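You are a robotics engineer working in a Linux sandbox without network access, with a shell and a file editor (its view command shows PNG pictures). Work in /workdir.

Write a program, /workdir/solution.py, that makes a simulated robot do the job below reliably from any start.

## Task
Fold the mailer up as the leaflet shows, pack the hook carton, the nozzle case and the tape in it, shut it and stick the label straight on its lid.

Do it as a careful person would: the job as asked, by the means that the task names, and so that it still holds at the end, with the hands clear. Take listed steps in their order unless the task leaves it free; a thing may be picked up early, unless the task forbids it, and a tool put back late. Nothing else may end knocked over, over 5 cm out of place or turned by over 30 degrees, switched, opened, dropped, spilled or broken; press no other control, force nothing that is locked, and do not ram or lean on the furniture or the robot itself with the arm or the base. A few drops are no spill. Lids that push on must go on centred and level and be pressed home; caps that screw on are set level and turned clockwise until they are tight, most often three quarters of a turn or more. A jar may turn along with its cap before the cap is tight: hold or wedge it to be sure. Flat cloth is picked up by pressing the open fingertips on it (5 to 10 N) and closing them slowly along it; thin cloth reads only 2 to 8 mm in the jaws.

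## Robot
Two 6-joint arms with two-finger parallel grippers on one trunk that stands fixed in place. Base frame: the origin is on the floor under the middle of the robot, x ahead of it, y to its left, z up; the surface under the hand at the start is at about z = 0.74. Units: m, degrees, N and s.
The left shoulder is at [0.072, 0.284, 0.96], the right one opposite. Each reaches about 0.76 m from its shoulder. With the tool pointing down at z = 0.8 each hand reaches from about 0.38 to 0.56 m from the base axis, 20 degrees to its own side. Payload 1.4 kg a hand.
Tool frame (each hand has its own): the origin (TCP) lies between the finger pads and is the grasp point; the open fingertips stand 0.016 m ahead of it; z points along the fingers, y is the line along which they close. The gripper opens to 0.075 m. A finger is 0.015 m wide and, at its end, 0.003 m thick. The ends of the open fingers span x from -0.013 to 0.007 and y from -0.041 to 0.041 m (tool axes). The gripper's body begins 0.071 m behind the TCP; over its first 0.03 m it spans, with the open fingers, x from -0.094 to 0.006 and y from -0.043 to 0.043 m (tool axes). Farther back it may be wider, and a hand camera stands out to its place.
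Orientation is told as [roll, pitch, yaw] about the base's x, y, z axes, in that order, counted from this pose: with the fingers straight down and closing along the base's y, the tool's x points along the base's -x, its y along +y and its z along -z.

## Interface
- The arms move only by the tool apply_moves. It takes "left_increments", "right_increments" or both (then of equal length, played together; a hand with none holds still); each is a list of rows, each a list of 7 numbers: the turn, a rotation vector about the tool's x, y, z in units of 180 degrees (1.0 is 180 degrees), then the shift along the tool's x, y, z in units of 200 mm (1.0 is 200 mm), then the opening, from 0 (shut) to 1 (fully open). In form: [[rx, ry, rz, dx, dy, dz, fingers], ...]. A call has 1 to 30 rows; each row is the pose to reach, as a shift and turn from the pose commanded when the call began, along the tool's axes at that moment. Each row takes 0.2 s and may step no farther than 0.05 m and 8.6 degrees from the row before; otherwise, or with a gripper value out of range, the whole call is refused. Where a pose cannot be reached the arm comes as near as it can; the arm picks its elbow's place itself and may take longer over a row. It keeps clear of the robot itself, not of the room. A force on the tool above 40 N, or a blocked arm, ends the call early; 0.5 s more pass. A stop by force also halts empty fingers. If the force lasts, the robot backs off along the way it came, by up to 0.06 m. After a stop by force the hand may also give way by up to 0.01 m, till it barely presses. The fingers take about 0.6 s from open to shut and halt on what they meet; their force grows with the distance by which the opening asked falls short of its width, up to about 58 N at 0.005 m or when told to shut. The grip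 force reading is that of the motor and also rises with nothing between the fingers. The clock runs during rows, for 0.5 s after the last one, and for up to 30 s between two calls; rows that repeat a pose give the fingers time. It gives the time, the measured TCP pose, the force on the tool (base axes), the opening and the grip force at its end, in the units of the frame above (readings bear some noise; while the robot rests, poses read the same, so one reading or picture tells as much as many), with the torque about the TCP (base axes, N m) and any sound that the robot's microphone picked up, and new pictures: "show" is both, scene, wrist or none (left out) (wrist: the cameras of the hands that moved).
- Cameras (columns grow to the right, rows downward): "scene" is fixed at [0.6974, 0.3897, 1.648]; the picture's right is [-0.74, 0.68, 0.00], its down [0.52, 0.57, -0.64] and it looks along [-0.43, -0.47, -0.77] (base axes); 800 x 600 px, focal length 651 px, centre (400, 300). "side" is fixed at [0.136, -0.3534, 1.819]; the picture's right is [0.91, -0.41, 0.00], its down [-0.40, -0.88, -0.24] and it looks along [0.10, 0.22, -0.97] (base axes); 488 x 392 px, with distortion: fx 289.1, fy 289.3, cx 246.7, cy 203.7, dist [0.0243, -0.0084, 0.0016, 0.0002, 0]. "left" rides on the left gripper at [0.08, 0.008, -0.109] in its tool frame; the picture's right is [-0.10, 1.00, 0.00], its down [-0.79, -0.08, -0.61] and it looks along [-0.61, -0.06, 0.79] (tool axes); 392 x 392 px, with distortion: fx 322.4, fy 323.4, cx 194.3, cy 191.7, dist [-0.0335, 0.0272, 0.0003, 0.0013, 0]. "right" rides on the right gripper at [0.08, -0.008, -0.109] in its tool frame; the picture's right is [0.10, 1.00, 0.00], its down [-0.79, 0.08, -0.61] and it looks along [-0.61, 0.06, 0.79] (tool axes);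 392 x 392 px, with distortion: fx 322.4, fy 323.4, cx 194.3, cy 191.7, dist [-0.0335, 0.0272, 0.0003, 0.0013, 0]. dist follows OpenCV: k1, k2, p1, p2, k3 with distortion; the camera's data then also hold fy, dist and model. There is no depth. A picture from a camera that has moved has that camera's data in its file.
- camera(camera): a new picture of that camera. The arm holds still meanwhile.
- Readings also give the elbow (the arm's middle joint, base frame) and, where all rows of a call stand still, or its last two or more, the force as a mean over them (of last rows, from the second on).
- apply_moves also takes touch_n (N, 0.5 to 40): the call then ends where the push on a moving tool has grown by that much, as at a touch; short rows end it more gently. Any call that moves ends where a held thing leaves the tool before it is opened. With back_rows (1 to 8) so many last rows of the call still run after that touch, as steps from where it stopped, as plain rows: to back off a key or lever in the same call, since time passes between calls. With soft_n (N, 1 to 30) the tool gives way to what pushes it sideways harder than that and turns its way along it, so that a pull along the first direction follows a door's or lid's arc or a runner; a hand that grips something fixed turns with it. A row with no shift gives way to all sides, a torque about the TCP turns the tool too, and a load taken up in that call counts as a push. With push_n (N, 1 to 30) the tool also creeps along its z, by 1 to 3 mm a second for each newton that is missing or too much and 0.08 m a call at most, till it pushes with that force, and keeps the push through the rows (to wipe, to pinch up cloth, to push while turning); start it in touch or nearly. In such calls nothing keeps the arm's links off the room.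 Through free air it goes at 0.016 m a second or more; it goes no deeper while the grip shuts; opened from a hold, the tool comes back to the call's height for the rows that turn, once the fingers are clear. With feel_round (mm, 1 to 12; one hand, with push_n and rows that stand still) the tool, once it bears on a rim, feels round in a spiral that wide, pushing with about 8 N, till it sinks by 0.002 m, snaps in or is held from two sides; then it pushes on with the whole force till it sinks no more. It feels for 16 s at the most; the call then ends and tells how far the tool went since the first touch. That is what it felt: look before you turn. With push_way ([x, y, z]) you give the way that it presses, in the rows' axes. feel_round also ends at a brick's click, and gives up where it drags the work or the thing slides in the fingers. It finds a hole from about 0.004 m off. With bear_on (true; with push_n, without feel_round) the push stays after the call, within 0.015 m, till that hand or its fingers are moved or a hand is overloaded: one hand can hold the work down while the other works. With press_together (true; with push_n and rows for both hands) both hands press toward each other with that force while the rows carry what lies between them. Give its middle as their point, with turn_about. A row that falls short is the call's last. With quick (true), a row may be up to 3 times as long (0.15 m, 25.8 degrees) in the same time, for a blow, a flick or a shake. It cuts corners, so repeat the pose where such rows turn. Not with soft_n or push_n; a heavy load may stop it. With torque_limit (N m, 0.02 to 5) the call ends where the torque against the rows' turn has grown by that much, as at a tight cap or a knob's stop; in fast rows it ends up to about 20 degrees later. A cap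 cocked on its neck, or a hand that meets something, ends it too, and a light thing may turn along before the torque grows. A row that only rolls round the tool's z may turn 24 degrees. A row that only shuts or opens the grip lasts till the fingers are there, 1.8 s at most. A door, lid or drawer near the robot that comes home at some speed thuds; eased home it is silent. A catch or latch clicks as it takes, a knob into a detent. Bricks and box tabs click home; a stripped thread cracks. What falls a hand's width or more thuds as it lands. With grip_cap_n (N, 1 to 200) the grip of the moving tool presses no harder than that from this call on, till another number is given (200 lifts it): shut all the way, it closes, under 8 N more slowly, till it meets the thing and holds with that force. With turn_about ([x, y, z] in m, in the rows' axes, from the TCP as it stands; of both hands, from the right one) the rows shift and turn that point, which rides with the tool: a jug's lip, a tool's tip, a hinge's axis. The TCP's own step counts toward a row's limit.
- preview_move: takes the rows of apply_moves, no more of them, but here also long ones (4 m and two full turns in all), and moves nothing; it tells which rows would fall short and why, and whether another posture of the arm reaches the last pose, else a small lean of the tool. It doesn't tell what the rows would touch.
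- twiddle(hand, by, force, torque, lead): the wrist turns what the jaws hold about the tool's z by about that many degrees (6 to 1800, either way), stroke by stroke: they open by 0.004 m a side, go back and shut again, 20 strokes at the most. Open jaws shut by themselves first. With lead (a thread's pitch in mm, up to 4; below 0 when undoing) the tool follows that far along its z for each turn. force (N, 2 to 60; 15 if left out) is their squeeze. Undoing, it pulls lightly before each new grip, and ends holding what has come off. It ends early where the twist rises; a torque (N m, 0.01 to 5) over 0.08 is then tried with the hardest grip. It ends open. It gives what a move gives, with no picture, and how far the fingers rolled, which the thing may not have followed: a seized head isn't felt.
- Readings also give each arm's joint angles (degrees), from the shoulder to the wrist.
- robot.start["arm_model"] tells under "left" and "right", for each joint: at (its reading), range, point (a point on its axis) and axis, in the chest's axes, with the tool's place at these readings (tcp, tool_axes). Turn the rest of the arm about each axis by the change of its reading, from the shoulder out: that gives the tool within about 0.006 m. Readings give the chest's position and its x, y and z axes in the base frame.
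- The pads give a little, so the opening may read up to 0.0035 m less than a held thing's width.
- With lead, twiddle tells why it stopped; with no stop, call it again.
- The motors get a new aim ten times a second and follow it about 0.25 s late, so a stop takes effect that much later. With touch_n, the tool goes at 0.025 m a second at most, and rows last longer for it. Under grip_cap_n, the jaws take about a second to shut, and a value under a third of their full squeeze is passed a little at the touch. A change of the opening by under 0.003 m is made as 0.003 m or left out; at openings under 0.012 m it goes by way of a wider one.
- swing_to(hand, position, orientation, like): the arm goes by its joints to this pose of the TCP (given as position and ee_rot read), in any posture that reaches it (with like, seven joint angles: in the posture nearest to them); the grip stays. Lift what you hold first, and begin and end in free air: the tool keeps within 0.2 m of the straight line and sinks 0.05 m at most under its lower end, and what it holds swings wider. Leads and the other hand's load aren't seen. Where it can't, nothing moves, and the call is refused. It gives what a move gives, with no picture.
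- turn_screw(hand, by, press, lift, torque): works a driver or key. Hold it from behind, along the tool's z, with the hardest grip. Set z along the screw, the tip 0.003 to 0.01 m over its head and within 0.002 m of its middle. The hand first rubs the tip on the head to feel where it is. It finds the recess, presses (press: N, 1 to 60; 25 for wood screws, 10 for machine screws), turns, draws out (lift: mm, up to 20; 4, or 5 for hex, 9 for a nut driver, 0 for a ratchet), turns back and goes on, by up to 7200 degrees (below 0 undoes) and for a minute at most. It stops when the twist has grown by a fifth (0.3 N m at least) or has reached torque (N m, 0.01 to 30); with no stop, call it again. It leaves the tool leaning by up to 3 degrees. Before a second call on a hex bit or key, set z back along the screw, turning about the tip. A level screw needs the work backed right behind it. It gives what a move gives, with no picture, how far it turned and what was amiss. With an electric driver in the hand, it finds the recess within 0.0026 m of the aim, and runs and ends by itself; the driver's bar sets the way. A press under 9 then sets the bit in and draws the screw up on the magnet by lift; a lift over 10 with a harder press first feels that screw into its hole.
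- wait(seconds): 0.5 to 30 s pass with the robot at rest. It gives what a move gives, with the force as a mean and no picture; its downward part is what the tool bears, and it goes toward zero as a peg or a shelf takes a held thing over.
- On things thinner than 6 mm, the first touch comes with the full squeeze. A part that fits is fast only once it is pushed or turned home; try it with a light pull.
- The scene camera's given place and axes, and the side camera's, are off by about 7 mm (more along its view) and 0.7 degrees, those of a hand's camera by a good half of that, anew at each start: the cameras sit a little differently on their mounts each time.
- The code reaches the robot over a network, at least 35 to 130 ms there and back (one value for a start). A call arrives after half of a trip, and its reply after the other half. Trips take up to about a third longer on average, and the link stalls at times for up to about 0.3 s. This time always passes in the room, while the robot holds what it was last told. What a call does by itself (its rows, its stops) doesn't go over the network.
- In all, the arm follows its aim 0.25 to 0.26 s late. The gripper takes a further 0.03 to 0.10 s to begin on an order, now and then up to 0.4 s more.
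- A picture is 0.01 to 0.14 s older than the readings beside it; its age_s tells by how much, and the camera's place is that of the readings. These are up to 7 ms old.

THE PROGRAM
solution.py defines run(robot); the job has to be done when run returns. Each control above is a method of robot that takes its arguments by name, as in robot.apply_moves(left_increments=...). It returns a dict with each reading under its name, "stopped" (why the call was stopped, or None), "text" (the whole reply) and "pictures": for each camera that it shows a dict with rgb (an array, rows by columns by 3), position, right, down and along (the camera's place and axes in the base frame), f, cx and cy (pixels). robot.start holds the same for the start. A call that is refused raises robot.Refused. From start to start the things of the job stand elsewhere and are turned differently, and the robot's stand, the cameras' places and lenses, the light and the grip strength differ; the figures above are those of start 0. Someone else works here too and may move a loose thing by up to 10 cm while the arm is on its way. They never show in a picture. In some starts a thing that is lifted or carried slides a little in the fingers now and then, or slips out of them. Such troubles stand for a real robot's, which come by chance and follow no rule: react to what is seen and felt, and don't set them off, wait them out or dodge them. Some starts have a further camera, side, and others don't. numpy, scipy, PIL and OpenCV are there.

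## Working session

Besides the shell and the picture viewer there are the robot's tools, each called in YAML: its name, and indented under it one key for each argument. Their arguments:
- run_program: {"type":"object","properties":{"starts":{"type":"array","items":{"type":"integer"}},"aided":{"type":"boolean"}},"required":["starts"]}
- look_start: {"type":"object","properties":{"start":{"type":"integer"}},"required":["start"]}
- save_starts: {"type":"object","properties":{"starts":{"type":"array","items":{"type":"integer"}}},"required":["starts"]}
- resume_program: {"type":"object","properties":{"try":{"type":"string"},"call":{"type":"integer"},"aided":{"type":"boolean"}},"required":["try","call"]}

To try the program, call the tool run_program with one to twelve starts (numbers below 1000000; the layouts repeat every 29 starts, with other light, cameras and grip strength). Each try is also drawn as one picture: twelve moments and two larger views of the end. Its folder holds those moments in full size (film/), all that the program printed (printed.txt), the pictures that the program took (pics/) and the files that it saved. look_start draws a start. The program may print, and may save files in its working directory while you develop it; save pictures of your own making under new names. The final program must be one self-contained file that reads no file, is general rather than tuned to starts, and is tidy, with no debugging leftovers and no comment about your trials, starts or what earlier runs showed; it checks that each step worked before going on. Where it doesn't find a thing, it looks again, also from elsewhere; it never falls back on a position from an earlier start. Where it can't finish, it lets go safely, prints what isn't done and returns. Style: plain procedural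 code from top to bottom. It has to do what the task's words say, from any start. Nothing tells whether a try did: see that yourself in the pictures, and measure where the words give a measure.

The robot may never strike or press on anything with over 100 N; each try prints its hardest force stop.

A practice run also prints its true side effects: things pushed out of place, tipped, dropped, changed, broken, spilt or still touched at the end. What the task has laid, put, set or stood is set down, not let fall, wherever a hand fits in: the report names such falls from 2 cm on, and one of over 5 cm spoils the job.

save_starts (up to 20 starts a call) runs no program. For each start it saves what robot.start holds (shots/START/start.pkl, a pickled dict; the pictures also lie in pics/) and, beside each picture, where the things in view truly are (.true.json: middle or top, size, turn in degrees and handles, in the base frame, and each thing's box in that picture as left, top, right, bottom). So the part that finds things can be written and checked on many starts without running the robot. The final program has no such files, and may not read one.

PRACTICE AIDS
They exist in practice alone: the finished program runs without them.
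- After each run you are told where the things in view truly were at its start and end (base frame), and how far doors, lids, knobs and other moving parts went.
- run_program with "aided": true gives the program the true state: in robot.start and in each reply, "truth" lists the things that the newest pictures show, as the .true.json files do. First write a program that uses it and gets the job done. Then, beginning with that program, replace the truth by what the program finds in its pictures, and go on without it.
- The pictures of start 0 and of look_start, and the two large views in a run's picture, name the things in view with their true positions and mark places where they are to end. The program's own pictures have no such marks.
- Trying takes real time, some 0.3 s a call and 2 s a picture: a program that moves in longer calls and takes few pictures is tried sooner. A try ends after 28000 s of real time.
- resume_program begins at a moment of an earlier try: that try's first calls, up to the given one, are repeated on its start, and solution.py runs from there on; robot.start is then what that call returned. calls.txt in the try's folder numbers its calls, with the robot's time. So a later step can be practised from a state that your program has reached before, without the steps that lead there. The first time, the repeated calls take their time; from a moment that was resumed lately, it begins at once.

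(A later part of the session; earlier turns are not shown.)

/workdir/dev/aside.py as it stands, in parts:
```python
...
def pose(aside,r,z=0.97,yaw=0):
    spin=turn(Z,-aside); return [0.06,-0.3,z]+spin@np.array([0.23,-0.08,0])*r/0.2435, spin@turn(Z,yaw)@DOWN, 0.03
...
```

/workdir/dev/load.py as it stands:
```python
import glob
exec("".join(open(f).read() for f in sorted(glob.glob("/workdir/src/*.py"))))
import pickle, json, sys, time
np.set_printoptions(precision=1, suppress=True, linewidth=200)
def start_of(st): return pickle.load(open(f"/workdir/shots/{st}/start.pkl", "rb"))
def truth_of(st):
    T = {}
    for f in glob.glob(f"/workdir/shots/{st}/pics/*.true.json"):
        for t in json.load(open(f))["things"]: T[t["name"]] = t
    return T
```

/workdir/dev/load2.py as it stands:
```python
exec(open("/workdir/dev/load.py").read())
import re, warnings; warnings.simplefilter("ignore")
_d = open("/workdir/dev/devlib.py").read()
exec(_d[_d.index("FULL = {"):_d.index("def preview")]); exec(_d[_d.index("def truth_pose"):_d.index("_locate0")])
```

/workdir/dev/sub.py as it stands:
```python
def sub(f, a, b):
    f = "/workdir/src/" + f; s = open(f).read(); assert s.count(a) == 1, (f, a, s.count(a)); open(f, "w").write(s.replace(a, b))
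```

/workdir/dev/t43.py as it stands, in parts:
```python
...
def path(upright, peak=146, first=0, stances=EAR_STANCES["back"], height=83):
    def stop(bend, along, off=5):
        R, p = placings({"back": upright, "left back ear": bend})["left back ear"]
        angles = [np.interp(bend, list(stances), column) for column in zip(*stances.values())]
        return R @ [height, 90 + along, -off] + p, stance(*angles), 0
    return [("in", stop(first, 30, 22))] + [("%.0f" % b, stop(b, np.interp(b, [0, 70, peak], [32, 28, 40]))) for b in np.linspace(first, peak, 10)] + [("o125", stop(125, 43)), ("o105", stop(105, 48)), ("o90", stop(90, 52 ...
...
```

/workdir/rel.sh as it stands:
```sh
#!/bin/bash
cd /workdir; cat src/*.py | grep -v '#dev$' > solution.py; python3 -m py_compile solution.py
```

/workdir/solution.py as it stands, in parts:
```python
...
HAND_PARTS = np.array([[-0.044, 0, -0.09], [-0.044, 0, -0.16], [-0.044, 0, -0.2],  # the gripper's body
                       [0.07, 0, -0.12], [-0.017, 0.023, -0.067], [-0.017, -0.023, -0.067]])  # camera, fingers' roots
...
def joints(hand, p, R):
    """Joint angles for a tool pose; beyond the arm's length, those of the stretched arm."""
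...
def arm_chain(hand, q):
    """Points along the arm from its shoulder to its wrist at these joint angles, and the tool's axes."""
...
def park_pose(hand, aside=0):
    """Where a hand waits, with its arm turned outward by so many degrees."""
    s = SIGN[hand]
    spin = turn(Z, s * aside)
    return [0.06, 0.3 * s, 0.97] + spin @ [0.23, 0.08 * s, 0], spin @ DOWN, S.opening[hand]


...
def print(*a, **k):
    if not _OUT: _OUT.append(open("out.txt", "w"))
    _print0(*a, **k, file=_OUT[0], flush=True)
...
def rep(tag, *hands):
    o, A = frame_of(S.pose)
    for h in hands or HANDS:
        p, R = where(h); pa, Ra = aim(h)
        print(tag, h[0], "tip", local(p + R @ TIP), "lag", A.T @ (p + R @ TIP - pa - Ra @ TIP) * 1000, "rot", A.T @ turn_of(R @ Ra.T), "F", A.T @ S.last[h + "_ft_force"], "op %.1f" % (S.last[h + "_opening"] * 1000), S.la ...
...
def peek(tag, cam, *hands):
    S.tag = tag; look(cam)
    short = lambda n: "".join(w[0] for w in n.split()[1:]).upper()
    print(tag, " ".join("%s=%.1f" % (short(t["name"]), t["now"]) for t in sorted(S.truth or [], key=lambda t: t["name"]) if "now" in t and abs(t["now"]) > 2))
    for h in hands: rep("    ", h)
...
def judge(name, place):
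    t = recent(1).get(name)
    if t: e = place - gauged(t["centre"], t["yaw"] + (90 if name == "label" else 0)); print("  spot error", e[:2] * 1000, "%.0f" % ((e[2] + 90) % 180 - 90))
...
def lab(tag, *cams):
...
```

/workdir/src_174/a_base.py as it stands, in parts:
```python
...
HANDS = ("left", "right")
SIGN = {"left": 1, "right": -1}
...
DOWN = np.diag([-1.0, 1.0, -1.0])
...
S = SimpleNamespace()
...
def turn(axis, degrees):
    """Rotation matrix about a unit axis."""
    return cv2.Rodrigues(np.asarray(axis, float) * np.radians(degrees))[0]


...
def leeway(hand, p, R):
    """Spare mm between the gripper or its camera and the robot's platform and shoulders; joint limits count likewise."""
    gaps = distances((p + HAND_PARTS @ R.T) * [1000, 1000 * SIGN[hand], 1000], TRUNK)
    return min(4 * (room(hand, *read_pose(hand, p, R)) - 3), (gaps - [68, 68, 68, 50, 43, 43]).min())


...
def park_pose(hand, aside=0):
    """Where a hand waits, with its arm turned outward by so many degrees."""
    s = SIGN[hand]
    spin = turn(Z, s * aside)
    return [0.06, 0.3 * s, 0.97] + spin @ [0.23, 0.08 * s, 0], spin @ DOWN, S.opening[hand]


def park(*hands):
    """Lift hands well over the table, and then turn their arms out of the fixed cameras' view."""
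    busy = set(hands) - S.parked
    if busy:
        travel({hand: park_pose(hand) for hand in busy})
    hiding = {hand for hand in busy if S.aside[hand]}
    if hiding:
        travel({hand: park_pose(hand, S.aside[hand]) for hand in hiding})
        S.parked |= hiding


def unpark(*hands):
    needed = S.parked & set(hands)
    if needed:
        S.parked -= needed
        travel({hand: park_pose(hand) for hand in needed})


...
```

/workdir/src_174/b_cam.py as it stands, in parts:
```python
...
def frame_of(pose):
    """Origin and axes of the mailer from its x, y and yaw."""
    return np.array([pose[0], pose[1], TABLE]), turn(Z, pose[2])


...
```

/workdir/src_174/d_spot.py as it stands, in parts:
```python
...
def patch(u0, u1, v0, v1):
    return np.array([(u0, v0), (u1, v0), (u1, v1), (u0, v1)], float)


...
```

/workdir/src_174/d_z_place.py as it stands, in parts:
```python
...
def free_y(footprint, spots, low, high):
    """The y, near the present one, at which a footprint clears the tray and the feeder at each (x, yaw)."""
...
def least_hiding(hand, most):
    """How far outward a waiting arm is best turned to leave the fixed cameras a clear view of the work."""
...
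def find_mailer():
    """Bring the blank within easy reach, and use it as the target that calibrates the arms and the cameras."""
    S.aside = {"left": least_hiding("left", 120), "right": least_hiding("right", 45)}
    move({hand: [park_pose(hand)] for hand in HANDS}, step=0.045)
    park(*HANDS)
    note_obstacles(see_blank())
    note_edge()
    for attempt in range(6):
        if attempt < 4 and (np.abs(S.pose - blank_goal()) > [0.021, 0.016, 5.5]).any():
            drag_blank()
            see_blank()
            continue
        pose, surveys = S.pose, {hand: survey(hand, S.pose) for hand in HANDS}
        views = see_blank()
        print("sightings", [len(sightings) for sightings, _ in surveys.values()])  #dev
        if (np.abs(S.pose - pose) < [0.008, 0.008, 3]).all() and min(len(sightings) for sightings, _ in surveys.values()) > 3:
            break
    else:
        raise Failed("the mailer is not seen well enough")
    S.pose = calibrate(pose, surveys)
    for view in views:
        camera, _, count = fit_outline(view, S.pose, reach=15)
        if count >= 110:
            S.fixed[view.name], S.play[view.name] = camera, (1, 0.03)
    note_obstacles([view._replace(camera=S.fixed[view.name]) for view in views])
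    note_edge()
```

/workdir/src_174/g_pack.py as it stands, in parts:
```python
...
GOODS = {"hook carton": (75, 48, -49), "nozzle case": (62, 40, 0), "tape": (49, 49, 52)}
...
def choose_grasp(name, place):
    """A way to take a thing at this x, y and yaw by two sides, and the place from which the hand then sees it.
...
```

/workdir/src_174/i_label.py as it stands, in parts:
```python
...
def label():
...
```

```bash
cd /workdir && sed -n 1488,1530p solution.py; sed -n 1690,1722p solution.py; for s in 226 229 242; do grep -h "^STOP.*\(40 N\|hand on some\)" -B3 -A6 runs/174_start$s/out.txt | cut -c1-200; done; cat > dev/wall2.py <<'EOF'
exec(open("/workdir/dev/load2.py").read())
import glob
W=[-.77,-.667,-.775,-.64,-.69,-.605,-.6,-.67,-.69,-.68,-.8,-.605,-.71,-.77,-.627,-.735,-.67,-.565,-.556,-.6,-.72,-.71,-.6,-.615,-.69,-.66,-.62,-.556,-.596]
for f in sorted(glob.glob('/workdir/runs/174_*/log.pkl')+glob.glob('/workdir/runs/16[12]_*/log.pkl')):
    n=int(re.findall(r'start(\d+)',f)[0]); out=[]
    for e in pickle.load(open(f,'rb')):
        if e['name']!='right': continue
        p,R,_=e['hands']['right']
        if np.hypot(p[0]-.06,p[1]+.3)<0.25 and abs(p[2]-.97)<.02: continue
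        out.append((round(min(np.array(arm_chain("right",joints("right",p,R))[0])[:,1].min()-0.03,(p+HAND_PARTS@R.T)[:,1].min()-0.045)-W[n%29],3),e['tag']))
    print(n,n%29,min(out) if out else None)
EOF
python3 dev/wall2.py
```

```text
                 face(90, 60, 34, 18, 28), face(90, 80, 34, -4, 28)], step=0.02)
    trace(hand, [((-10, v, 77), leaning(-8, 28), opening, -1) for v, opening in np.linspace((57, 10), (41, 70), 7)], rest=1)
    trace(hand, [((-10, 43, 58), leaning(0, 28), 68, -1)], step=0.008)
    rep("astride", hand)  #dev
    return lag(hand)[1] < 8


def roll_side(hand):
    """Roll the side wall in and squeeze it. A pinch that slides down, firmer each time, then draws the tabs home."""
    axes = leaning(0, 28)
    for _ in range(3):
        if straddle_side(hand):
            break
        trace(hand, [((-10, 110, 130), axes, 68)])
        locate(hand, worked={hand + " outer": 40, hand + " top": 55, hand + " inner": 5})
    else:
        raise Failed("the %s side wall does not stay up" % hand)
    S.heard.clear()
    trace(hand, [((-10, 49, 43), axes, 56, -1)], step=0.008)
    trace(hand, [((-8, v, z), axes, opening, -1) for v, z, opening in ((59, 31, 42), (73, 22, 26))], step=0.008)
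    for u, z, pinch in ((-8, 24, 12), (0, 18, 14), (-12, 22, 19), (0, 22, 24), (-8, 22, 26)):
        trace(hand, [((u, 90, z), axes, 0)], rest=3, grip_cap_n=200)
        rep("squeezed", hand)  #dev
        if pinches_card(hand):
            trace(hand, [((u, 90, z - 2), axes, 0)], rest=3, grip_cap_n=pinch)
            trace(hand, [((u, 90, 2), axes, 0)], step=0.004)
        if "click" in S.heard:
            locked = {hand + " " + panel: angle for panel, angle in LOCKED_SIDE.items()}
            S.folds.update(locked, front=89.5, back=89)
            return S.locked.update(locked)
        trace(hand, [((u, 86, 26), axes, 30)], step=0.008)
    raise Failed("the %s side wall does not lock" % hand)


def hold_side(hand):
    """Pinch the finished side wall, the hand leaning well back out of the other one's way."""
    axes = leaning(0, 44)
    trace(hand, [((-5, 90, 20), leaning(0, 28), 24)], rest=2, grip_cap_n=200)
    trace(hand, [((8, 90, 22), axes, 24)])
    trace(hand, [((8, 90, 22), axes, 0)], rest=3)
    lean_on(hand)


    print("follow %.2f" % share, (state - last_state())[:6])  #dev
    if share < 0.7 or np.abs(state - last_state())[:6].max() > 6:
        locate("left")
        park("left")


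def put_in(name, grasp):
    """Take the held thing to its place in the mailer. False if it is lost on the way.

    Beside a wall the hand leans away from it; it never leans so far back that it would meet the front wall.
    """
    (length, _, v), lean = GOODS[name], min(grasp.lean, 34)
    axes = stance(-90, 0, lean) if grasp.by_ends else leaning(-v / 4.7, lean)
    u = 0 if grasp.by_ends else min(46 - length / 2, 1.3 * lean - 35)
    travel({"right": at("right", BESIDE, axes)})
    follow_mailer()
    trace("right", [((u - 15, v * 0.6, 110), axes)])
    if not holds(grasp.width):
        return False
    trace("right", [((u, v * 0.7, 60), axes), ((u, v, 28), axes)], step=0.015)
    held = holds(grasp.width)
    set_down(u, v, axes, grasp.width + 4)
    return held


def draw_tape(u, v):
    """Put the shut fingertips into the core of the tape in the mailer, and draw it to its place."""
    goal, first, last = np.array([-10, 50]), stance(-90, max(4, 22 + 0.65 * u), 6), stance(-90, 22, 6)
    end = goal + 11 * unit(goal - [u, v])
    travel({"right": at("right", np.array([u, v, 15]) - 105 * first[:, 2], first)})
    trace("right", [(np.array([u, v, 15]) - back * first[:, 2], first) for back in (60, 20)], step=0.015)
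    trace("right", [((u, v, 15), first)], step=0.005)
    rep("in core", "right")  #dev
lean l tip [ 0.  93.9  4.6] lag [ 27.7 -16.5  18.2] rot [-4.1 -7.   1.4] F [ 0.9 -4.8 25.9] op 2.2 
lock_sides:5 c349 t483 (399 -3 1) moved 1 -1 -0 err [-1.2  0.1 -0.2] tilt 0.1 sh 0.87 front=87/87 LT=17/12 LI=2/6 RO=33
astride r tip [ -6.1 -82.   54.1] lag [ 3.9 -5.  -3.9] rot [-0.6 -0.7 -0.3] F [1.8 2.2 2.4] op 67.5 
STOP stopped in row 2 (left hand): the force on the tool passed its limit at 40 N (the readings are from after the  c356 lock_sides:1571 roll_side:1509 trace:567
SHORT stopped in row 2 (left hand): the force on the tool passed its limit at 40 N (the readings are from after the stop); the commanded pose is now the measured one []
squeezed r tip [ -0.5 -90.6  20.6] lag [0. 0. 0.] rot [0. 0. 0.] F [-1.4 -1.5  1. ] op 8.4 stopped in row 2 (left hand): the force on the tool passed its limit at 40 N (the readings are from after the
SOUND heard: click, click
lean r tip [  4.5 -93.8  17.9] lag [31.3 13.7 21.6] rot [ 3.3 -7.5 -1.3] F [ 0.6  1.6 16.1] op 8.7 
lock_sides:9 c370 t516 (396 -4 0) moved -3 -1 -0 err [-1.2 -0.6 -0.8] tilt 0.2 sh 0.98 front=86/86 LT=17/12 LI=2/6
astride l tip [-13.6  79.5  52. ] lag [-3.6  2.5 -6. ] rot [ 0.7  1.3 -0. ] F [ 0.1 -1.8  1. ] op 69.7 
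lock_sides:5 c395 t487 (396 -50 -1) moved 0 0 0 err [-0.6 -0.8 -0.2] tilt 0.2 sh 0.98 front=85/88 RO=35
astride r tip [ -9.  -74.7  58.5] lag [1.  2.3 0.5] rot [ 0.3 -0.2 -0. ] F [2.6 3.1 0.2] op 67.0 
squeezed r tip [ -5.8 -83.6  25.3] lag [2.2 6.4 1.3] rot [ 1.9 -0.4 -0.2] F [-0.4 -2.   3.3] op 19.7 
STOP stopped in row 2 (left hand): the force on the tool passed its limit at 40 N (the readings are from after the  c404 lock_sides:1571 roll_side:1509 trace:567
SHORT stopped in row 2 (left hand): the force on the tool passed its limit at 40 N (the readings are from after the stop); the commanded pose is now the measured one []
squeezed r tip [ -2.3 -87.7  26.5] lag [ 0.  0. -0.] rot [0. 0. 0.] F [2.4 1.2 1. ] op 8.4 stopped in row 2 (left hand): the force on the tool passed its limit at 40 N (the readings are from after the
SOUND heard: click, click
lean r tip [  1.9 -92.4  17.9] lag [31.9 13.5 20.8] rot [ 3.3 -7.9 -0.8] F [ 1.9  1.5 14. ] op 8.6 
lock_sides:9 c418 t520 (397 -51 -0) moved 1 -1 1 err [-1.3 -1.5 -0.5] tilt 0.2 sh 0.96 LFE=86
astride l tip [-10.9  77.4  56.1] lag [-0.9  0.4 -1.9] rot [ 0.3  0.6 -0.1] F [ 2.  -3.3  0.8] op 69.7 
lean l tip [ 5.3 92.1  5. ] lag [ 24.3 -16.8  21.7] rot [-3.4 -6.3  1.4] F [-4.3  0.8 20.1] op 2.2 
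lock_sides:5 c373 t481 (397 -148 -0) moved 0 0 0 err [-0.2 -0.9  0. ] tilt 0.1 sh 0.98 front=88/87
astride r tip [ -9.  -75.8  60.3] lag [1.  1.2 2.3] rot [ 0.3 -0.2 -0.4] F [-3.9 -0.2  1.5] op 67.0 
STOP stopped in row 3 (left hand): the force on the tool passed its limit at 40 N (the readings are from after the  c380 lock_sides:1571 roll_side:1509 trace:567
SHORT stopped in row 3 (left hand): the force on the tool passed its limit at 40 N (the readings are from after the stop); the commanded pose is now the measured one []
squeezed r tip [ -4.6 -88.4  24.9] lag [-0.  0.  0.] rot [0. 0. 0.] F [ 0.4  0.6 -0.4] op 8.5 stopped in row 3 (left hand): the force on the tool passed its limit at 40 N (the readings are from after 
SOUND heard: click, click
lean r tip [  1.3 -90.3  17.3] lag [39.1  7.4 23.4] rot [ 1.9 -9.2 -1.1] F [-2.7  1.7 14.9] op 8.5 
lock_sides:9 c394 t511 (397 -148 -1) moved -0 -0 -1 err [-0.1 -1.4 -0.4] tilt 0.0 sh 0.97 front=86/87 LFE=84 LO=30
astride l tip [-10.8  76.8  56.1] lag [-0.8 -0.2 -1.9] rot [ 0.5  0.8 -0.1] F [ 2.6 -4.8  0.9] op 67.0 
--
  spot error [ 1.9 -4.1] 1
gripped 32 True r tip [ 224.5 -464.8   10.7] lag [-0.7  1.2 -0.3] rot [-0.   0.2  0.1] F [-0.9  0.3  2.2] op 62.2 
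follow 0.99 [ 0.2 -1.7 -0.3  0.3  0.   0.2]
STOP stopped in row 7 (right hand): the arm was blocked (hand on something outside); the commanded pose is now the  c461 pack:1803 pack_thing:1779 put_in:1709 trace:567
SHORT stopped in row 7 (right hand): the arm was blocked (hand on something outside); the commanded pose is now the measured one []
down r tip [ 1.2  1.7 22.5] lag [1.2 1.7 2.5] rot [ 0.4 -0.4  0.1] F [ 1.1 -0.3  2.6] op 62.2 
pack_thing:6 c470 t620 (387 -13 2) moved -3 -4 1 err [ 0.7  0.  -0.1] tilt 0.7 sh 0.98 
packed nozzle case 0.82 [0. 0.]
  items  hook 7 45 11 y-1 t0 nozz 2 -5 11 y-3 t0
search tape 0.70
186 12 (np.float64(0.144), 'seen_inside:2')
187 13 (np.float64(0.29), 'seen_inside:2')
188 14 (np.float64(0.114), 'lock_sides:15')
189 15 (np.float64(0.175), 'seen_inside:2')
190 16 (np.float64(0.189), 'seen_inside:2')
191 17 (np.float64(0.113), 'take_ear:5')
192 18 (np.float64(0.028), 'seen_inside:2')
193 19 (np.float64(0.184), '')
194 20 (np.float64(0.272), 'lock_sides:5')
195 21 (np.float64(0.258), 'prepare_sides:7')
196 22 (np.float64(0.219), '')
210 7 (np.float64(0.219), 'seen_inside:2')
196 22 (np.float64(0.206), 'seen_inside:2')
197 23 (np.float64(0.068), 'seen_inside:2')
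198 24 (np.float64(0.132), 'seen_inside:2')
199 25 (np.float64(0.215), '')
200 26 (np.float64(0.125), 'seen_inside:2')
201 27 (np.float64(0.034), 'lock_sides:15')
202 28 (np.float64(0.158), '')
203 0 (np.float64(0.197), 'lock_sides:15')
204 1 (np.float64(0.171), 'lock_sides:15')
207 4 (np.float64(0.209), 'seen_inside:2')
210 7 (np.float64(0.219), 'seen_inside:2')
213 10 (np.float64(0.148), 'lock_sides:15')
225 22 (np.float64(0.209), 'pack_thing:6')
226 23 (np.float64(0.07), 'pack_thing:6')
229 26 (np.float64(0.126), 'pack_thing:6')
238 6 (np.float64(0.06), 'pack_thing:6')
239 7 (np.float64(0.223), 'pack_thing:6')
240 8 (np.float64(0.011), 'lock_sides:17')
241 9 (np.float64(0.152), 'pack_thing:6')
242 10 (np.float64(0.149), 'lock_sides:17')
243 11 (np.float64(0.183), 'pack_thing:6')
244 12 (np.float64(0.147), 'pack_thing:6')
245 13 (np.float64(0.291), 'pack_thing:6')
246 14 (np.float64(0.131), 'lock_sides:17')
```

```bash
cd /workdir && grep -h "^def lock_sides" -A24 src/*.py; grep -h "^def let_go" -A12 src/*.py; cat > dev/wall3.py <<'EOF'
exec(open("/workdir/dev/load2.py").read())
np.set_printoptions(precision=3, suppress=True, linewidth=200)
for r in ('174_start240','174_start242','162_start201','161_start192'):
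    for e in pickle.load(open('/workdir/runs/%s/log.pkl'%r,'rb')):
        if e['name']=='right' and e['tag'] in ('lock_sides:17','lock_sides:15','seen_inside:2'):
            p,R,_=e['hands']['right']; q=joints("right",p,R)
            print(r,e['tag'],e['pose'],p,R[:,2],q.round(),np.array(arm_chain("right",q)[0])[:,1],(p+HAND_PARTS@R.T)[:,1].min())
EOF
python3 dev/wall3.py
```

```text
def lock_sides():
    tilt_front_wall("right", 87)
    locate("left", worked={"front": 87})
    pinch_ears("left")
    let_go("right", 45, 70)
    locate("right", worked={"front": 88})
    roll_side("right")
    hold_side("right")
    let_go("left", 28, 80)
    locate("left")
    roll_side("left")
    S.folds["back"] = 90
    S.locked |= {"front", "back"}
    let_go("left", 30, 80)
    park("left")
    shift_mailer("right", (0.39, free_y("packing", [(0.39, 0)], -0.01, 0.035), 0))
    let_go("right", 30, 80)
    locate("right")
    park("right")
def let_go(hand, opening, back):
    """Take the load off, open the jaws so wide and draw them back so far (mm)."""
    p, R = where(hand)
    go(hand, p, R)
    go(hand, p, R, opening / 1000, rest=2, grip_cap_n=200)
    go(hand, p - R[:, 2] * back / 1000, R)


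def turned(hand, point, axis, angle):
    """Waypoint that turns the hand about a line of the mailer's frame."""
    origin, frame = frame_of(S.pose)
    centre, spin, (p, R) = origin + frame @ point / 1000, turn(frame @ axis, angle), aim(hand)
    return centre + spin @ (p - centre), spin @ R, S.opening[hand]
174_start240 lock_sides:17 [ 0.39 -0.01  0.  ] [ 0.359 -0.179  0.894] [ 0.082  0.37  -0.925] [ 17.  10. 113.  46.  71. -42.] [-0.294 -0.291 -0.28  -0.256 -0.21  -0.191 -0.206] -0.2801313196070329
174_start240 lock_sides:17 [ 0.395 -0.011 -0.138] [ 0.522 -0.534  0.85 ] [ 0.304  0.432 -0.849] [-32.  65.  35.  78.  58. -87.] [-0.311 -0.34  -0.439 -0.476 -0.574 -0.604 -0.575] -0.6344923051721942
174_start242 lock_sides:17 [ 0.39 -0.01  0.  ] [ 0.359 -0.181  0.894] [ 0.081  0.371 -0.925] [ 17.  10. 113.  46.  71. -42.] [-0.294 -0.291 -0.281 -0.257 -0.212 -0.193 -0.208] -0.28208361552049277
174_start242 lock_sides:17 [ 0.39  -0.01   0.357] [ 0.516 -0.491  0.848] [ 0.18   0.492 -0.852] [ -28.   62.   41.   82.   59. -100.] [-0.31  -0.335 -0.421 -0.455 -0.541 -0.564 -0.538] -0.605836449594487
162_start201 lock_sides:15 [0.39  0.035 0.   ] [ 0.358 -0.137  0.894] [ 0.087  0.372 -0.924] [ 24.  12. 110.  43.  72. -34.] [-0.292 -0.287 -0.269 -0.235 -0.171 -0.144 -0.164] -0.23792962043576088
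162_start201 lock_sides:15 [0.394 0.033 0.167] [ 0.493 -0.435  0.847] [ 0.497  0.177 -0.85 ] [-22.  31.  98.  26.  70. -37.] [-0.307 -0.319 -0.357 -0.388 -0.44  -0.468 -0.452] -0.47657020132079564
162_start201 seen_inside:2 [0.394 0.033 0.167] [ 0.367 -0.016  0.905] [ 0.085  0.139 -0.987] [ 46.  32.  80.  59.  88. -44.] [-0.286 -0.263 -0.184 -0.128 -0.004  0.042  0.005] -0.10190888962748831
162_start201 seen_inside:2 [ 0.397  0.033 -0.826] [ 0.468 -0.362  0.848] [ 0.481  0.223 -0.848] [-13.  22. 111.  20.  71. -33.] [-0.304 -0.31  -0.327 -0.346 -0.376 -0.393 -0.383] -0.4133760375652762
162_start201 seen_inside:2 [ 0.397  0.033 -0.826] [ 0.37  -0.014  0.904] [ 0.092  0.134 -0.987] [ 46.  33.  79.  59.  88. -43.] [-0.286 -0.262 -0.182 -0.125 -0.001  0.045  0.007] -0.09947112364565755
162_start201 seen_inside:2 [ 0.397  0.033 -0.918] [ 0.432 -0.271  0.847] [ 0.529  0.047 -0.847] [  4.  12. 126.   9.  90.  -0.] [-0.298 -0.298 -0.294 -0.288 -0.278 -0.272 -0.275] -0.2956566368034162
162_start201 seen_inside:2 [ 0.397  0.033 -0.918] [ 0.369 -0.014  0.904] [ 0.092  0.136 -0.986] [ 46.  33.  79.  59.  88. -43.] [-0.286 -0.262 -0.182 -0.126 -0.002  0.044  0.007] -0.09981239413018532
161_start192 lock_sides:15 [0.39  0.035 0.   ] [ 0.358 -0.137  0.895] [ 0.081  0.374 -0.924] [ 24.  13. 110.  44.  72. -35.] [-0.292 -0.287 -0.268 -0.235 -0.171 -0.144 -0.164] -0.23826471263276877
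161_start192 lock_sides:15 [0.394 0.03  0.041] [ 0.351 -0.241  0.849] [ 0.093 -0.52  -0.849] [ 21.  16. 118.  53. 121. 103.] [-0.293 -0.287 -0.267 -0.236 -0.188 -0.171 -0.192] -0.23123872757731403
161_start192 seen_inside:2 [0.394 0.03  0.041] [ 0.368 -0.016  0.906] [ 0.088  0.134 -0.987] [ 46.  32.  79.  60.  88. -44.] [-0.286 -0.262 -0.183 -0.127 -0.003  0.043  0.005] -0.1013472783345095
161_start192 seen_inside:2 [ 0.395  0.031 -0.052] [ 0.442 -0.361  0.85 ] [-0.004  0.526 -0.851] [ -16.   36.   88.   66.   60. -109.] [-0.306 -0.315 -0.348 -0.372 -0.414 -0.426 -0.411] -0.483173494198476
161_start192 seen_inside:2 [ 0.395  0.031 -0.052] [ 0.369 -0.015  0.906] [ 0.087  0.135 -0.987] [ 46.  33.  78.  60.  88. -44.] [-0.286 -0.262 -0.182 -0.126 -0.002  0.044  0.006] -0.10021785270615859
161_start192 seen_inside:2 [ 0.394  0.031 -0.125] [ 0.463 -0.29   0.848] [ 0.529  0.011 -0.849] [  1.  18. 118.  12.  90.   0.] [-0.3   -0.299 -0.298 -0.295 -0.292 -0.29  -0.291] -0.31374064401527635
161_start192 seen_inside:2 [ 0.394  0.031 -0.125] [ 0.368 -0.016  0.905] [ 0.091  0.135 -0.987] [ 46.  32.  79.  59.  88. -44.] [-0.286 -0.262 -0.183 -0.127 -0.003  0.043  0.006] -0.10117917799276796
```

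```bash
cd /workdir && sed -n 1,100p src/g_pack.py
```

```text
# ---------------------------------------------------------------- packing

# Length and width of each thing, and how far to the right of the mailer's middle it goes (mm).
GOODS = {"hook carton": (75, 48, -49), "nozzle case": (62, 40, 0), "tape": (49, 49, 52)}
BESIDE = (-40, 215, 125)  # where the hand passes the standing lid on its way between tray and mailer
OPEN_MAILER = [([0, 0, 34], [57, 95, 34]), ([60, 0, 118], [9, 138, 52]), ([57, 0, 200], [6, 78, 32])]  # as blocks, mm
Grasp = namedtuple("Grasp", "p R lean by_ends width over")


def heading_of(place):
    return np.degrees(np.arctan2(place[1] + 0.3, place[0] - 0.06))


def grasp_leeway(grasp):
    """The least leeway that a grasp leaves to the robot, and on the way to and from it to the open mailer (mm)."""
    poses, (origin, axes) = [(grasp.p, grasp.R), grasp.over], frame_of(S.pose)
    least = min(leeway("right", *pose) for pose in poses)
    for end in (park_pose("right"), at("right", BESIDE, leaning(0, grasp.lean))):
        poses += [tool_pose("right", q) for q in np.linspace(joints("right", *grasp.over), joints("right", *end[:2]), 8)[1:5]]
    gaps = [distances((p + HAND_PARTS @ R.T - origin) @ axes * 1000, OPEN_MAILER) for p, R in poses]
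    return min(least, (np.array(gaps) - [70, 50, 50, 44, 30, 30]).min())


def choose_grasp(name, place):
    """A way to take a thing at this x, y and yaw by two sides, and the place from which the hand then sees it.

    The hand leans as it has to under the standing lid; the less it leans, the nearer to its end it takes the thing.
    Where need be it comes a little askew, and the jaws turn the thing straight. The last resort is an upright hand.
    """
    yaws = [heading_of(place) + k for k in (0, 20, -20, 40, -40, 65, -65, 90, -90)] if name == "tape" else [place[2], place[2] + 180]
    choices = []
    for skews, leans in (((0,), (32, 36, 40, 28, 24)), ((12, -12, 22, -22), (32, 40, 48, 24)),
                         ((0, 12, -12, 22, -22), (18, 12)), ((0, -12, 12), (0,))):
        choices += [(yaw, skew, lean, False) for skew in skews for lean in leans for yaw in yaws]
        if name == "nozzle case" and skews == (0,):
            choices += [(yaw + 90, 0, lean, True) for lean in (32, 36, 40, 24, 16) for yaw in yaws]
    grasps = []
    for yaw, skew, lean, by_ends in choices:
        R, ahead = turn(Z, yaw + skew) @ stance(0, lean), min(2, 1.3 * lean - 39) - 0.4 * (GOODS[name][0] - 62)
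        ahead = 4 if name == "tape" or by_ends or not lean else ahead
        tip = np.r_[place[:2], TABLE + 0.011] + ahead / 1000 * turn(Z, yaw)[:, 0]
        for sight in (turn(Z, yaw + skew) @ stance(0, angle) for angle in (lean, lean / 2, 0)):
            grasps.append(Grasp(tip - R @ TIP, R, lean, by_ends, GOODS[name][0 if by_ends else 1], (tip - 0.115 * sight[:, 2], sight)))
    return within_reach(((grasp_leeway(grasp), grasp) for grasp in grasps), name)


def holds(width):
    return abs(S.last["right_opening"] * 1000 - width + 1) < 6


def pick(name):
    """Find a thing, take it gently by two sides and lift it. Gives the grasp, or None if it was missed.

    A thing that only an upright hand reaches is just turned across the arm's way, for the next attempt.
    """
    place = search(name)
    for _ in range(4):
        grasp = choose_grasp(name, place)
        travel({"right": (*grasp.over, JAW)})
        before, (score, place) = place, spot(look("right"), name, place, 0.13, 0.001)
        print("close look %.2f" % score, None if place is None else (place - before) * [1000, 1000, 1])  #dev
        if score < 0.35:
            park("right")
            place = search(name)
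        elif np.linalg.norm((place - before)[:2]) < 0.015:
            break
    else:
        raise Failed("the %s is not seen well enough" % name)
    grasp = choose_grasp(name, place)
    judge(name, place)  #dev
    p, R, opening = grasp.p, grasp.R, min(JAW, grasp.width / 1000 + 0.027)
    travel({"right": (*grasp.over, JAW)})
    go("right", p + Z * 0.025, R, opening, step=0.025)
    go("right", p, R, step=0.008)
    go("right", p, R, 0, rest=6, grip_cap_n=12)
    rep("gripped %d %s" % (grasp.lean, grasp.by_ends), "right")  #dev
    if not grasp.lean:
        R = turn(Z, heading_of(place) - 55) @ DOWN
        go("right", p + Z * 0.002, R)
    elif holds(grasp.width):
        go("right", p + Z * 0.04, R, step=0.015)
        go("right", *grasp.over)
        return grasp if holds(grasp.width) else None
    go("right", *aim("right"), opening, rest=2)
    go("right", p + Z * 0.1, R)
    return None


def set_down(u, v, axes, opening):
    """Lower the held thing the last bit, let go and take the hand out.

    The fingertips stay level with the neighbours' tops; lower down they would shove those under the lid's wing.
    """
    z = 20 - min(0, lag("right")[2])
    trace("right", [((u, v, z), axes)], step=0.005)
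    rep("down", "right")  #dev
    trace("right", [((u, v, z), axes, opening)], rest=2)
    trace("right", [((u, v, z + 15), axes, opening)], step=0.008)
```

```bash
cd /workdir && cat > dev/wall4.py <<'EOF'
exec(open("/workdir/dev/load2.py").read())
import glob, json
W=[-.77,-.667,-.775,-.64,-.69,-.605,-.6,-.67,-.69,-.68,-.8,-.605,-.71,-.77,-.627,-.735,-.67,-.565,-.556,-.6,-.72,-.71,-.6,-.615,-.69,-.66,-.62,-.556,-.596]
S.errors={h:np.zeros(17) for h in HANDS}; S.opening={h:0 for h in HANDS}
for n in range(29):
    T={t['name']:t for m in range(n,1100,29) for f in glob.glob('/workdir/shots/%d/pics/*.true.json'%m) for t in (lambda t:t if isinstance(t,list) else t['things'])(json.load(open(f)))}
    goods=np.array([T[g]['centre'][:2] for g in GOODS]); label=np.r_[T['label']['centre'][:2],T['label']['yaw']+90]
    row = max((a - b for a in goods for b in goods), key=np.linalg.norm)
    S.obstacles = [patch(*bounds) @ turn(Z, yaw)[:2, :2].T / 1000 + centre for bounds, yaw, centre in (
        ((-130, 130, -65, 65), np.degrees(np.arctan2(row[1], row[0])), goods.mean(0)), ((-46, 96, -60, 60), label[2], label[:2]))]
    S.pose=np.array([0.39,0,0]); S.pose[1]=free_y("packing", [(0.39, 0)], -0.01, 0.035)
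    line="%2d wall %.3f tray gap %.3f "%(n,W[n],S.obstacles[0][:,1].min()-W[n])
    for g in GOODS:
        try: k=choose_grasp(g,np.r_[T[g]['centre'][:2],T[g]['yaw']])
        except Failed: line+=" | FAIL"; continue
        y=min(min(np.array(arm_chain("right",joints("right",p,R))[0])[:,1].min(),(p+HAND_PARTS@R.T)[:,1].min()) for p,R in ((k.p,k.R),k.over))
        line+=" | %s lean %d%s hd %4.0f gap %3.0f"%(g[:4],k.lean,"E" if k.by_ends else " ",np.degrees(np.arctan2(-k.R[0,1],k.R[1,1])),(y-W[n])*1000)
    print(line)
EOF
python3 dev/wall4.py | tee /tmp/w_before.txt
```

```text
 0 wall -0.770 tray gap 0.148  | hook lean 32  hd  -26 gap 217 | nozz lean 32  hd  -36 gap 291 | tape lean 32  hd  -17 gap 348
 1 wall -0.667 tray gap 0.098  | hook lean 32  hd  -38 gap 180 | nozz lean 32  hd  -48 gap 243 | tape lean 32  hd   -8 gap 278
 2 wall -0.775 tray gap 0.220  | hook lean 32  hd  -64 gap 378 | nozz lean 32  hd  -74 gap 345 | tape lean 32  hd  -29 gap 291
 3 wall -0.640 tray gap 0.114  | hook lean 32  hd    9 gap 129 | nozz lean 32  hd   -1 gap 226 | tape lean 32  hd   -1 gap 307
 4 wall -0.690 tray gap 0.161  | hook lean 32  hd  -15 gap 367 | nozz lean 32  hd  -25 gap 296 | tape lean 32  hd  -30 gap 223
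 5 wall -0.605 tray gap 0.107  | hook lean 32  hd  -16 gap 307 | nozz lean 32  hd  -26 gap 242 | tape lean 32  hd  -21 gap 164
 6 wall -0.600 tray gap 0.175  | hook lean 32  hd -102 gap 268 | nozz lean 32  hd   68 gap 104 | tape lean 32  hd   39 gap 182
 7 wall -0.670 tray gap 0.207  | hook lean 32  hd  -78 gap 301 | nozz lean 32E hd    2 gap 264 | tape lean 32  hd   -6 gap 282
 8 wall -0.690 tray gap 0.116  | hook lean 32  hd   56 gap  43 | nozz lean 32  hd   46 gap 116 | tape lean 32  hd  -14 gap 280
 9 wall -0.680 tray gap 0.135  | hook lean 32  hd   17 gap 300 | nozz lean 32  hd    7 gap 244 | tape lean 32  hd  -19 gap 186
10 wall -0.800 tray gap 0.223  | hook lean 32  hd   69 gap 196 | nozz lean 32E hd  -31 gap 330 | tape lean 40  hd  -17 gap 292
11 wall -0.605 tray gap 0.161  | hook lean 32  hd  -42 gap 310 | nozz lean 32  hd  -52 gap 306 | tape lean 32  hd  -11 gap 224
12 wall -0.710 tray gap 0.128  | hook lean 0  hd  -14 gap 321 | nozz lean 32E hd -114 gap 286 | tape lean 32  hd  -13 gap 169
13 wall -0.770 tray gap 0.252  | hook lean 32  hd  -78 gap 369 | nozz lean 32  hd  -88 gap 352 | tape lean 32  hd  -24 gap 313
14 wall -0.627 tray gap 0.185  | hook lean 32  hd   32 gap 161 | nozz lean 32  hd   22 gap 263 | tape lean 32  hd   10 gap 330
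15 wall -0.735 tray gap 0.280  | hook lean 32  hd  -76 gap 374 | nozz lean 32  hd   94 gap 237 | tape lean 32  hd   -6 gap 361
16 wall -0.670 tray gap 0.174  | hook lean 32  hd    1 gap 363 | nozz lean 32  hd   -9 gap 289 | tape lean 32  hd  -18 gap 213
17 wall -0.565 tray gap 0.136  | hook lean 32  hd   39 gap 228 | nozz lean 32  hd   29 gap 192 | tape lean 32  hd   -8 gap 195
18 wall -0.556 tray gap 0.175  | hook lean 32  hd  -81 gap 259 | nozz lean 32  hd   89 gap  70 | tape lean 32  hd    0 gap 236
19 wall -0.600 tray gap 0.171  | hook lean 32  hd  -64 gap 302 | nozz lean 32  hd  -74 gap 296 | tape lean 32  hd  -10 gap 232
20 wall -0.720 tray gap 0.251  | hook lean 32  hd  -91 gap 342 | nozz lean 32  hd -101 gap 344 | tape lean 32  hd  -61 gap 345
21 wall -0.710 tray gap 0.209  | hook lean 32  hd  -62 gap 307 | nozz lean 32  hd  -72 gap 338 | tape lean 32  hd   -8 gap 335
22 wall -0.600 tray gap 0.186  | hook lean 48  hd  -27 gap 305 | nozz lean 32  hd  -49 gap 302 | tape lean 32  hd   -4 gap 246
23 wall -0.615 tray gap 0.207  | hook lean 32  hd   88 gap 106 | nozz lean 32  hd   78 gap 107 | tape lean 32  hd   -4 gap 256
24 wall -0.690 tray gap 0.237  | hook lean 32  hd  -83 gap 326 | nozz lean 32  hd   87 gap 178 | tape lean 32  hd  -10 gap 294
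25 wall -0.660 tray gap 0.117  | hook lean 32  hd   27 gap  98 | nozz lean 32  hd   17 gap 201 | tape lean 32  hd  -46 gap 338
26 wall -0.620 tray gap 0.135  | hook lean 32  hd   48 gap 192 | nozz lean 32  hd   38 gap 161 | tape lean 32  hd  -12 gap 199
27 wall -0.556 tray gap 0.079  | hook lean 32  hd   29 gap  60 | nozz lean 32  hd   19 gap 165 | tape lean 32  hd    5 gap 258
28 wall -0.596 tray gap 0.236  | hook lean 32  hd  -71 gap 298 | nozz lean 32  hd  -93 gap 298 | tape lean 32  hd    1 gap 278
```

```bash
cd /workdir && python3 - <<'EOF'
import sys; sys.path.insert(0,'dev')
from sub import sub
sub('a_base.py','''    """Where a hand waits, with its arm turned outward by so many degrees."""
    s = SIGN[hand]
    spin = turn(Z, s * aside)
    return [0.06, 0.3 * s, 0.97] + spin @ [0.23, 0.08 * s, 0], spin @ DOWN, S.opening[hand]
''','''    """Where a hand waits, with its arm turned outward by so many degrees; the right arm draws in, clear of the wall."""
    s = SIGN[hand]
    spin, reach = turn(Z, s * aside), 1 - aside / 125 * (hand == "right")
    return [0.06, 0.3 * s, 0.97] + reach * spin @ [0.23, 0.08 * s, 0], spin @ DOWN, S.opening[hand]
''')
sub('a_base.py','''    """Lift hands well over the table, and then turn their arms out of the fixed cameras' view."""
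''','''    """Lift hands well over the table, and then turn their arms out of the fixed cameras' view.

    An arm that meets anything there comes back and is turned less far from then on.
    """
''')
sub('a_base.py','''        S.parked |= hiding
''','''        S.parked |= hiding
        blocked = {hand: S.aside[hand] // 3 for hand in hiding if hand + " hand" in (S.stopped or "")}
        if blocked:
            S.aside.update(blocked)
            unpark(*hiding)
            park(*hiding)
''')
sub('d_z_place.py','least_hiding("right", 45)','least_hiding("right", 30)')
sub('g_pack.py','''    """The least leeway that a grasp leaves to the robot, and on the way to and from it to the open mailer (mm)."""
    poses, (origin, axes) = [(grasp.p, grasp.R), grasp.over], frame_of(S.pose)
    least = min(leeway("right", *pose) for pose in poses)
''','''    """The least leeway that a grasp leaves to the robot, and on the way to and from it to the open mailer (mm).

    A hand that reaches out far beyond the tray may meet the wall, which counts as a slight lack.
    """
    poses, (origin, axes) = [(grasp.p, grasp.R), grasp.over], frame_of(S.pose)
    wall = min(-0.55, S.obstacles[0][:, 1].min() - 0.08)
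    to_wall = 1000 * min((p + HAND_PARTS @ R.T)[:, 1].min() - wall for p, R in poses) - 30
    least = min(max(to_wall, -3), *(leeway("right", *pose) for pose in poses))
''')
EOF
python3 dev/wall4.py > /tmp/w_after.txt; diff /tmp/w_before.txt /tmp/w_after.txt; grep -n "unpark\|S.parked" src/*.py
```

```text
9c9
<  8 wall -0.690 tray gap 0.116  | hook lean 32  hd   56 gap  43 | nozz lean 32  hd   46 gap 116 | tape lean 32  hd  -14 gap 280
---
>  8 wall -0.690 tray gap 0.116  | hook lean 32  hd   44 gap  68 | nozz lean 32  hd   46 gap 116 | tape lean 32  hd  -14 gap 280
src/a_base.py:241:    unpark(*goals)
src/a_base.py:261:    busy = set(hands) - S.parked
src/a_base.py:267:        S.parked |= hiding
src/a_base.py:271:            unpark(*hiding)
src/a_base.py:275:def unpark(*hands):
src/a_base.py:276:    needed = S.parked & set(hands)
src/a_base.py:278:        S.parked -= needed
src/a_base.py:289:    S.folds, S.locked, S.parked, S.mount = dict.fromkeys(HINGES, 0.0), set(), set(), {}
src/b_cam.py:223:    unpark(hand)
```

```bash
cd /workdir && ./rel.sh && grep -c "#dev\|peek(\|rep(\|lab(\|judge(" solution.py; python3 -m pyflakes solution.py 2>&1 | head; ls -d runs/*start1062 runs/*start1081 runs/*start24[7-9] runs/*start25? 2>/dev/null; mkdir -p src_175 && cp src/* src_175/; python3 - <<'EOF'
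import solution as m, numpy as np
S=m.S
S.errors={h:np.zeros(17) for h in m.HANDS}; S.opening={h:0.03 for h in m.HANDS}; S.parked=set(); S.aside={"left":60,"right":30}; S.heard=[]
S.command={h:m.park_pose(h)[:2] for h in m.HANDS}
calls=[]
def send(rows,**k):
    for h in rows: S.command[h]=rows[h][-1][:2]
    calls.append({h:S.command[h][0].round(3).tolist() for h in rows})
    return "stopped in row 8 (right hand): the arm was blocked" if len(calls)==2 else []
m.send=send
m.park(*m.HANDS); print(*calls,sep="\n"); print(S.aside,S.parked)
EOF
```

```text
0
python3.13: No module named pyflakes
{'right': [0.29, -0.38, 0.97], 'left': [0.29, 0.38, 0.97]}
{'right': [0.181, -0.44, 0.97], 'left': [0.106, 0.539, 0.97]}
{'right': [0.29, -0.38, 0.97], 'left': [0.29, 0.38, 0.97]}
{'right': [0.29, -0.38, 0.97], 'left': [0.29, 0.38, 0.97]}
{'right': [0.256, -0.409, 0.97], 'left': [0.106, 0.539, 0.97]}
{'left': 60, 'right': 10} {'right', 'left'}
```

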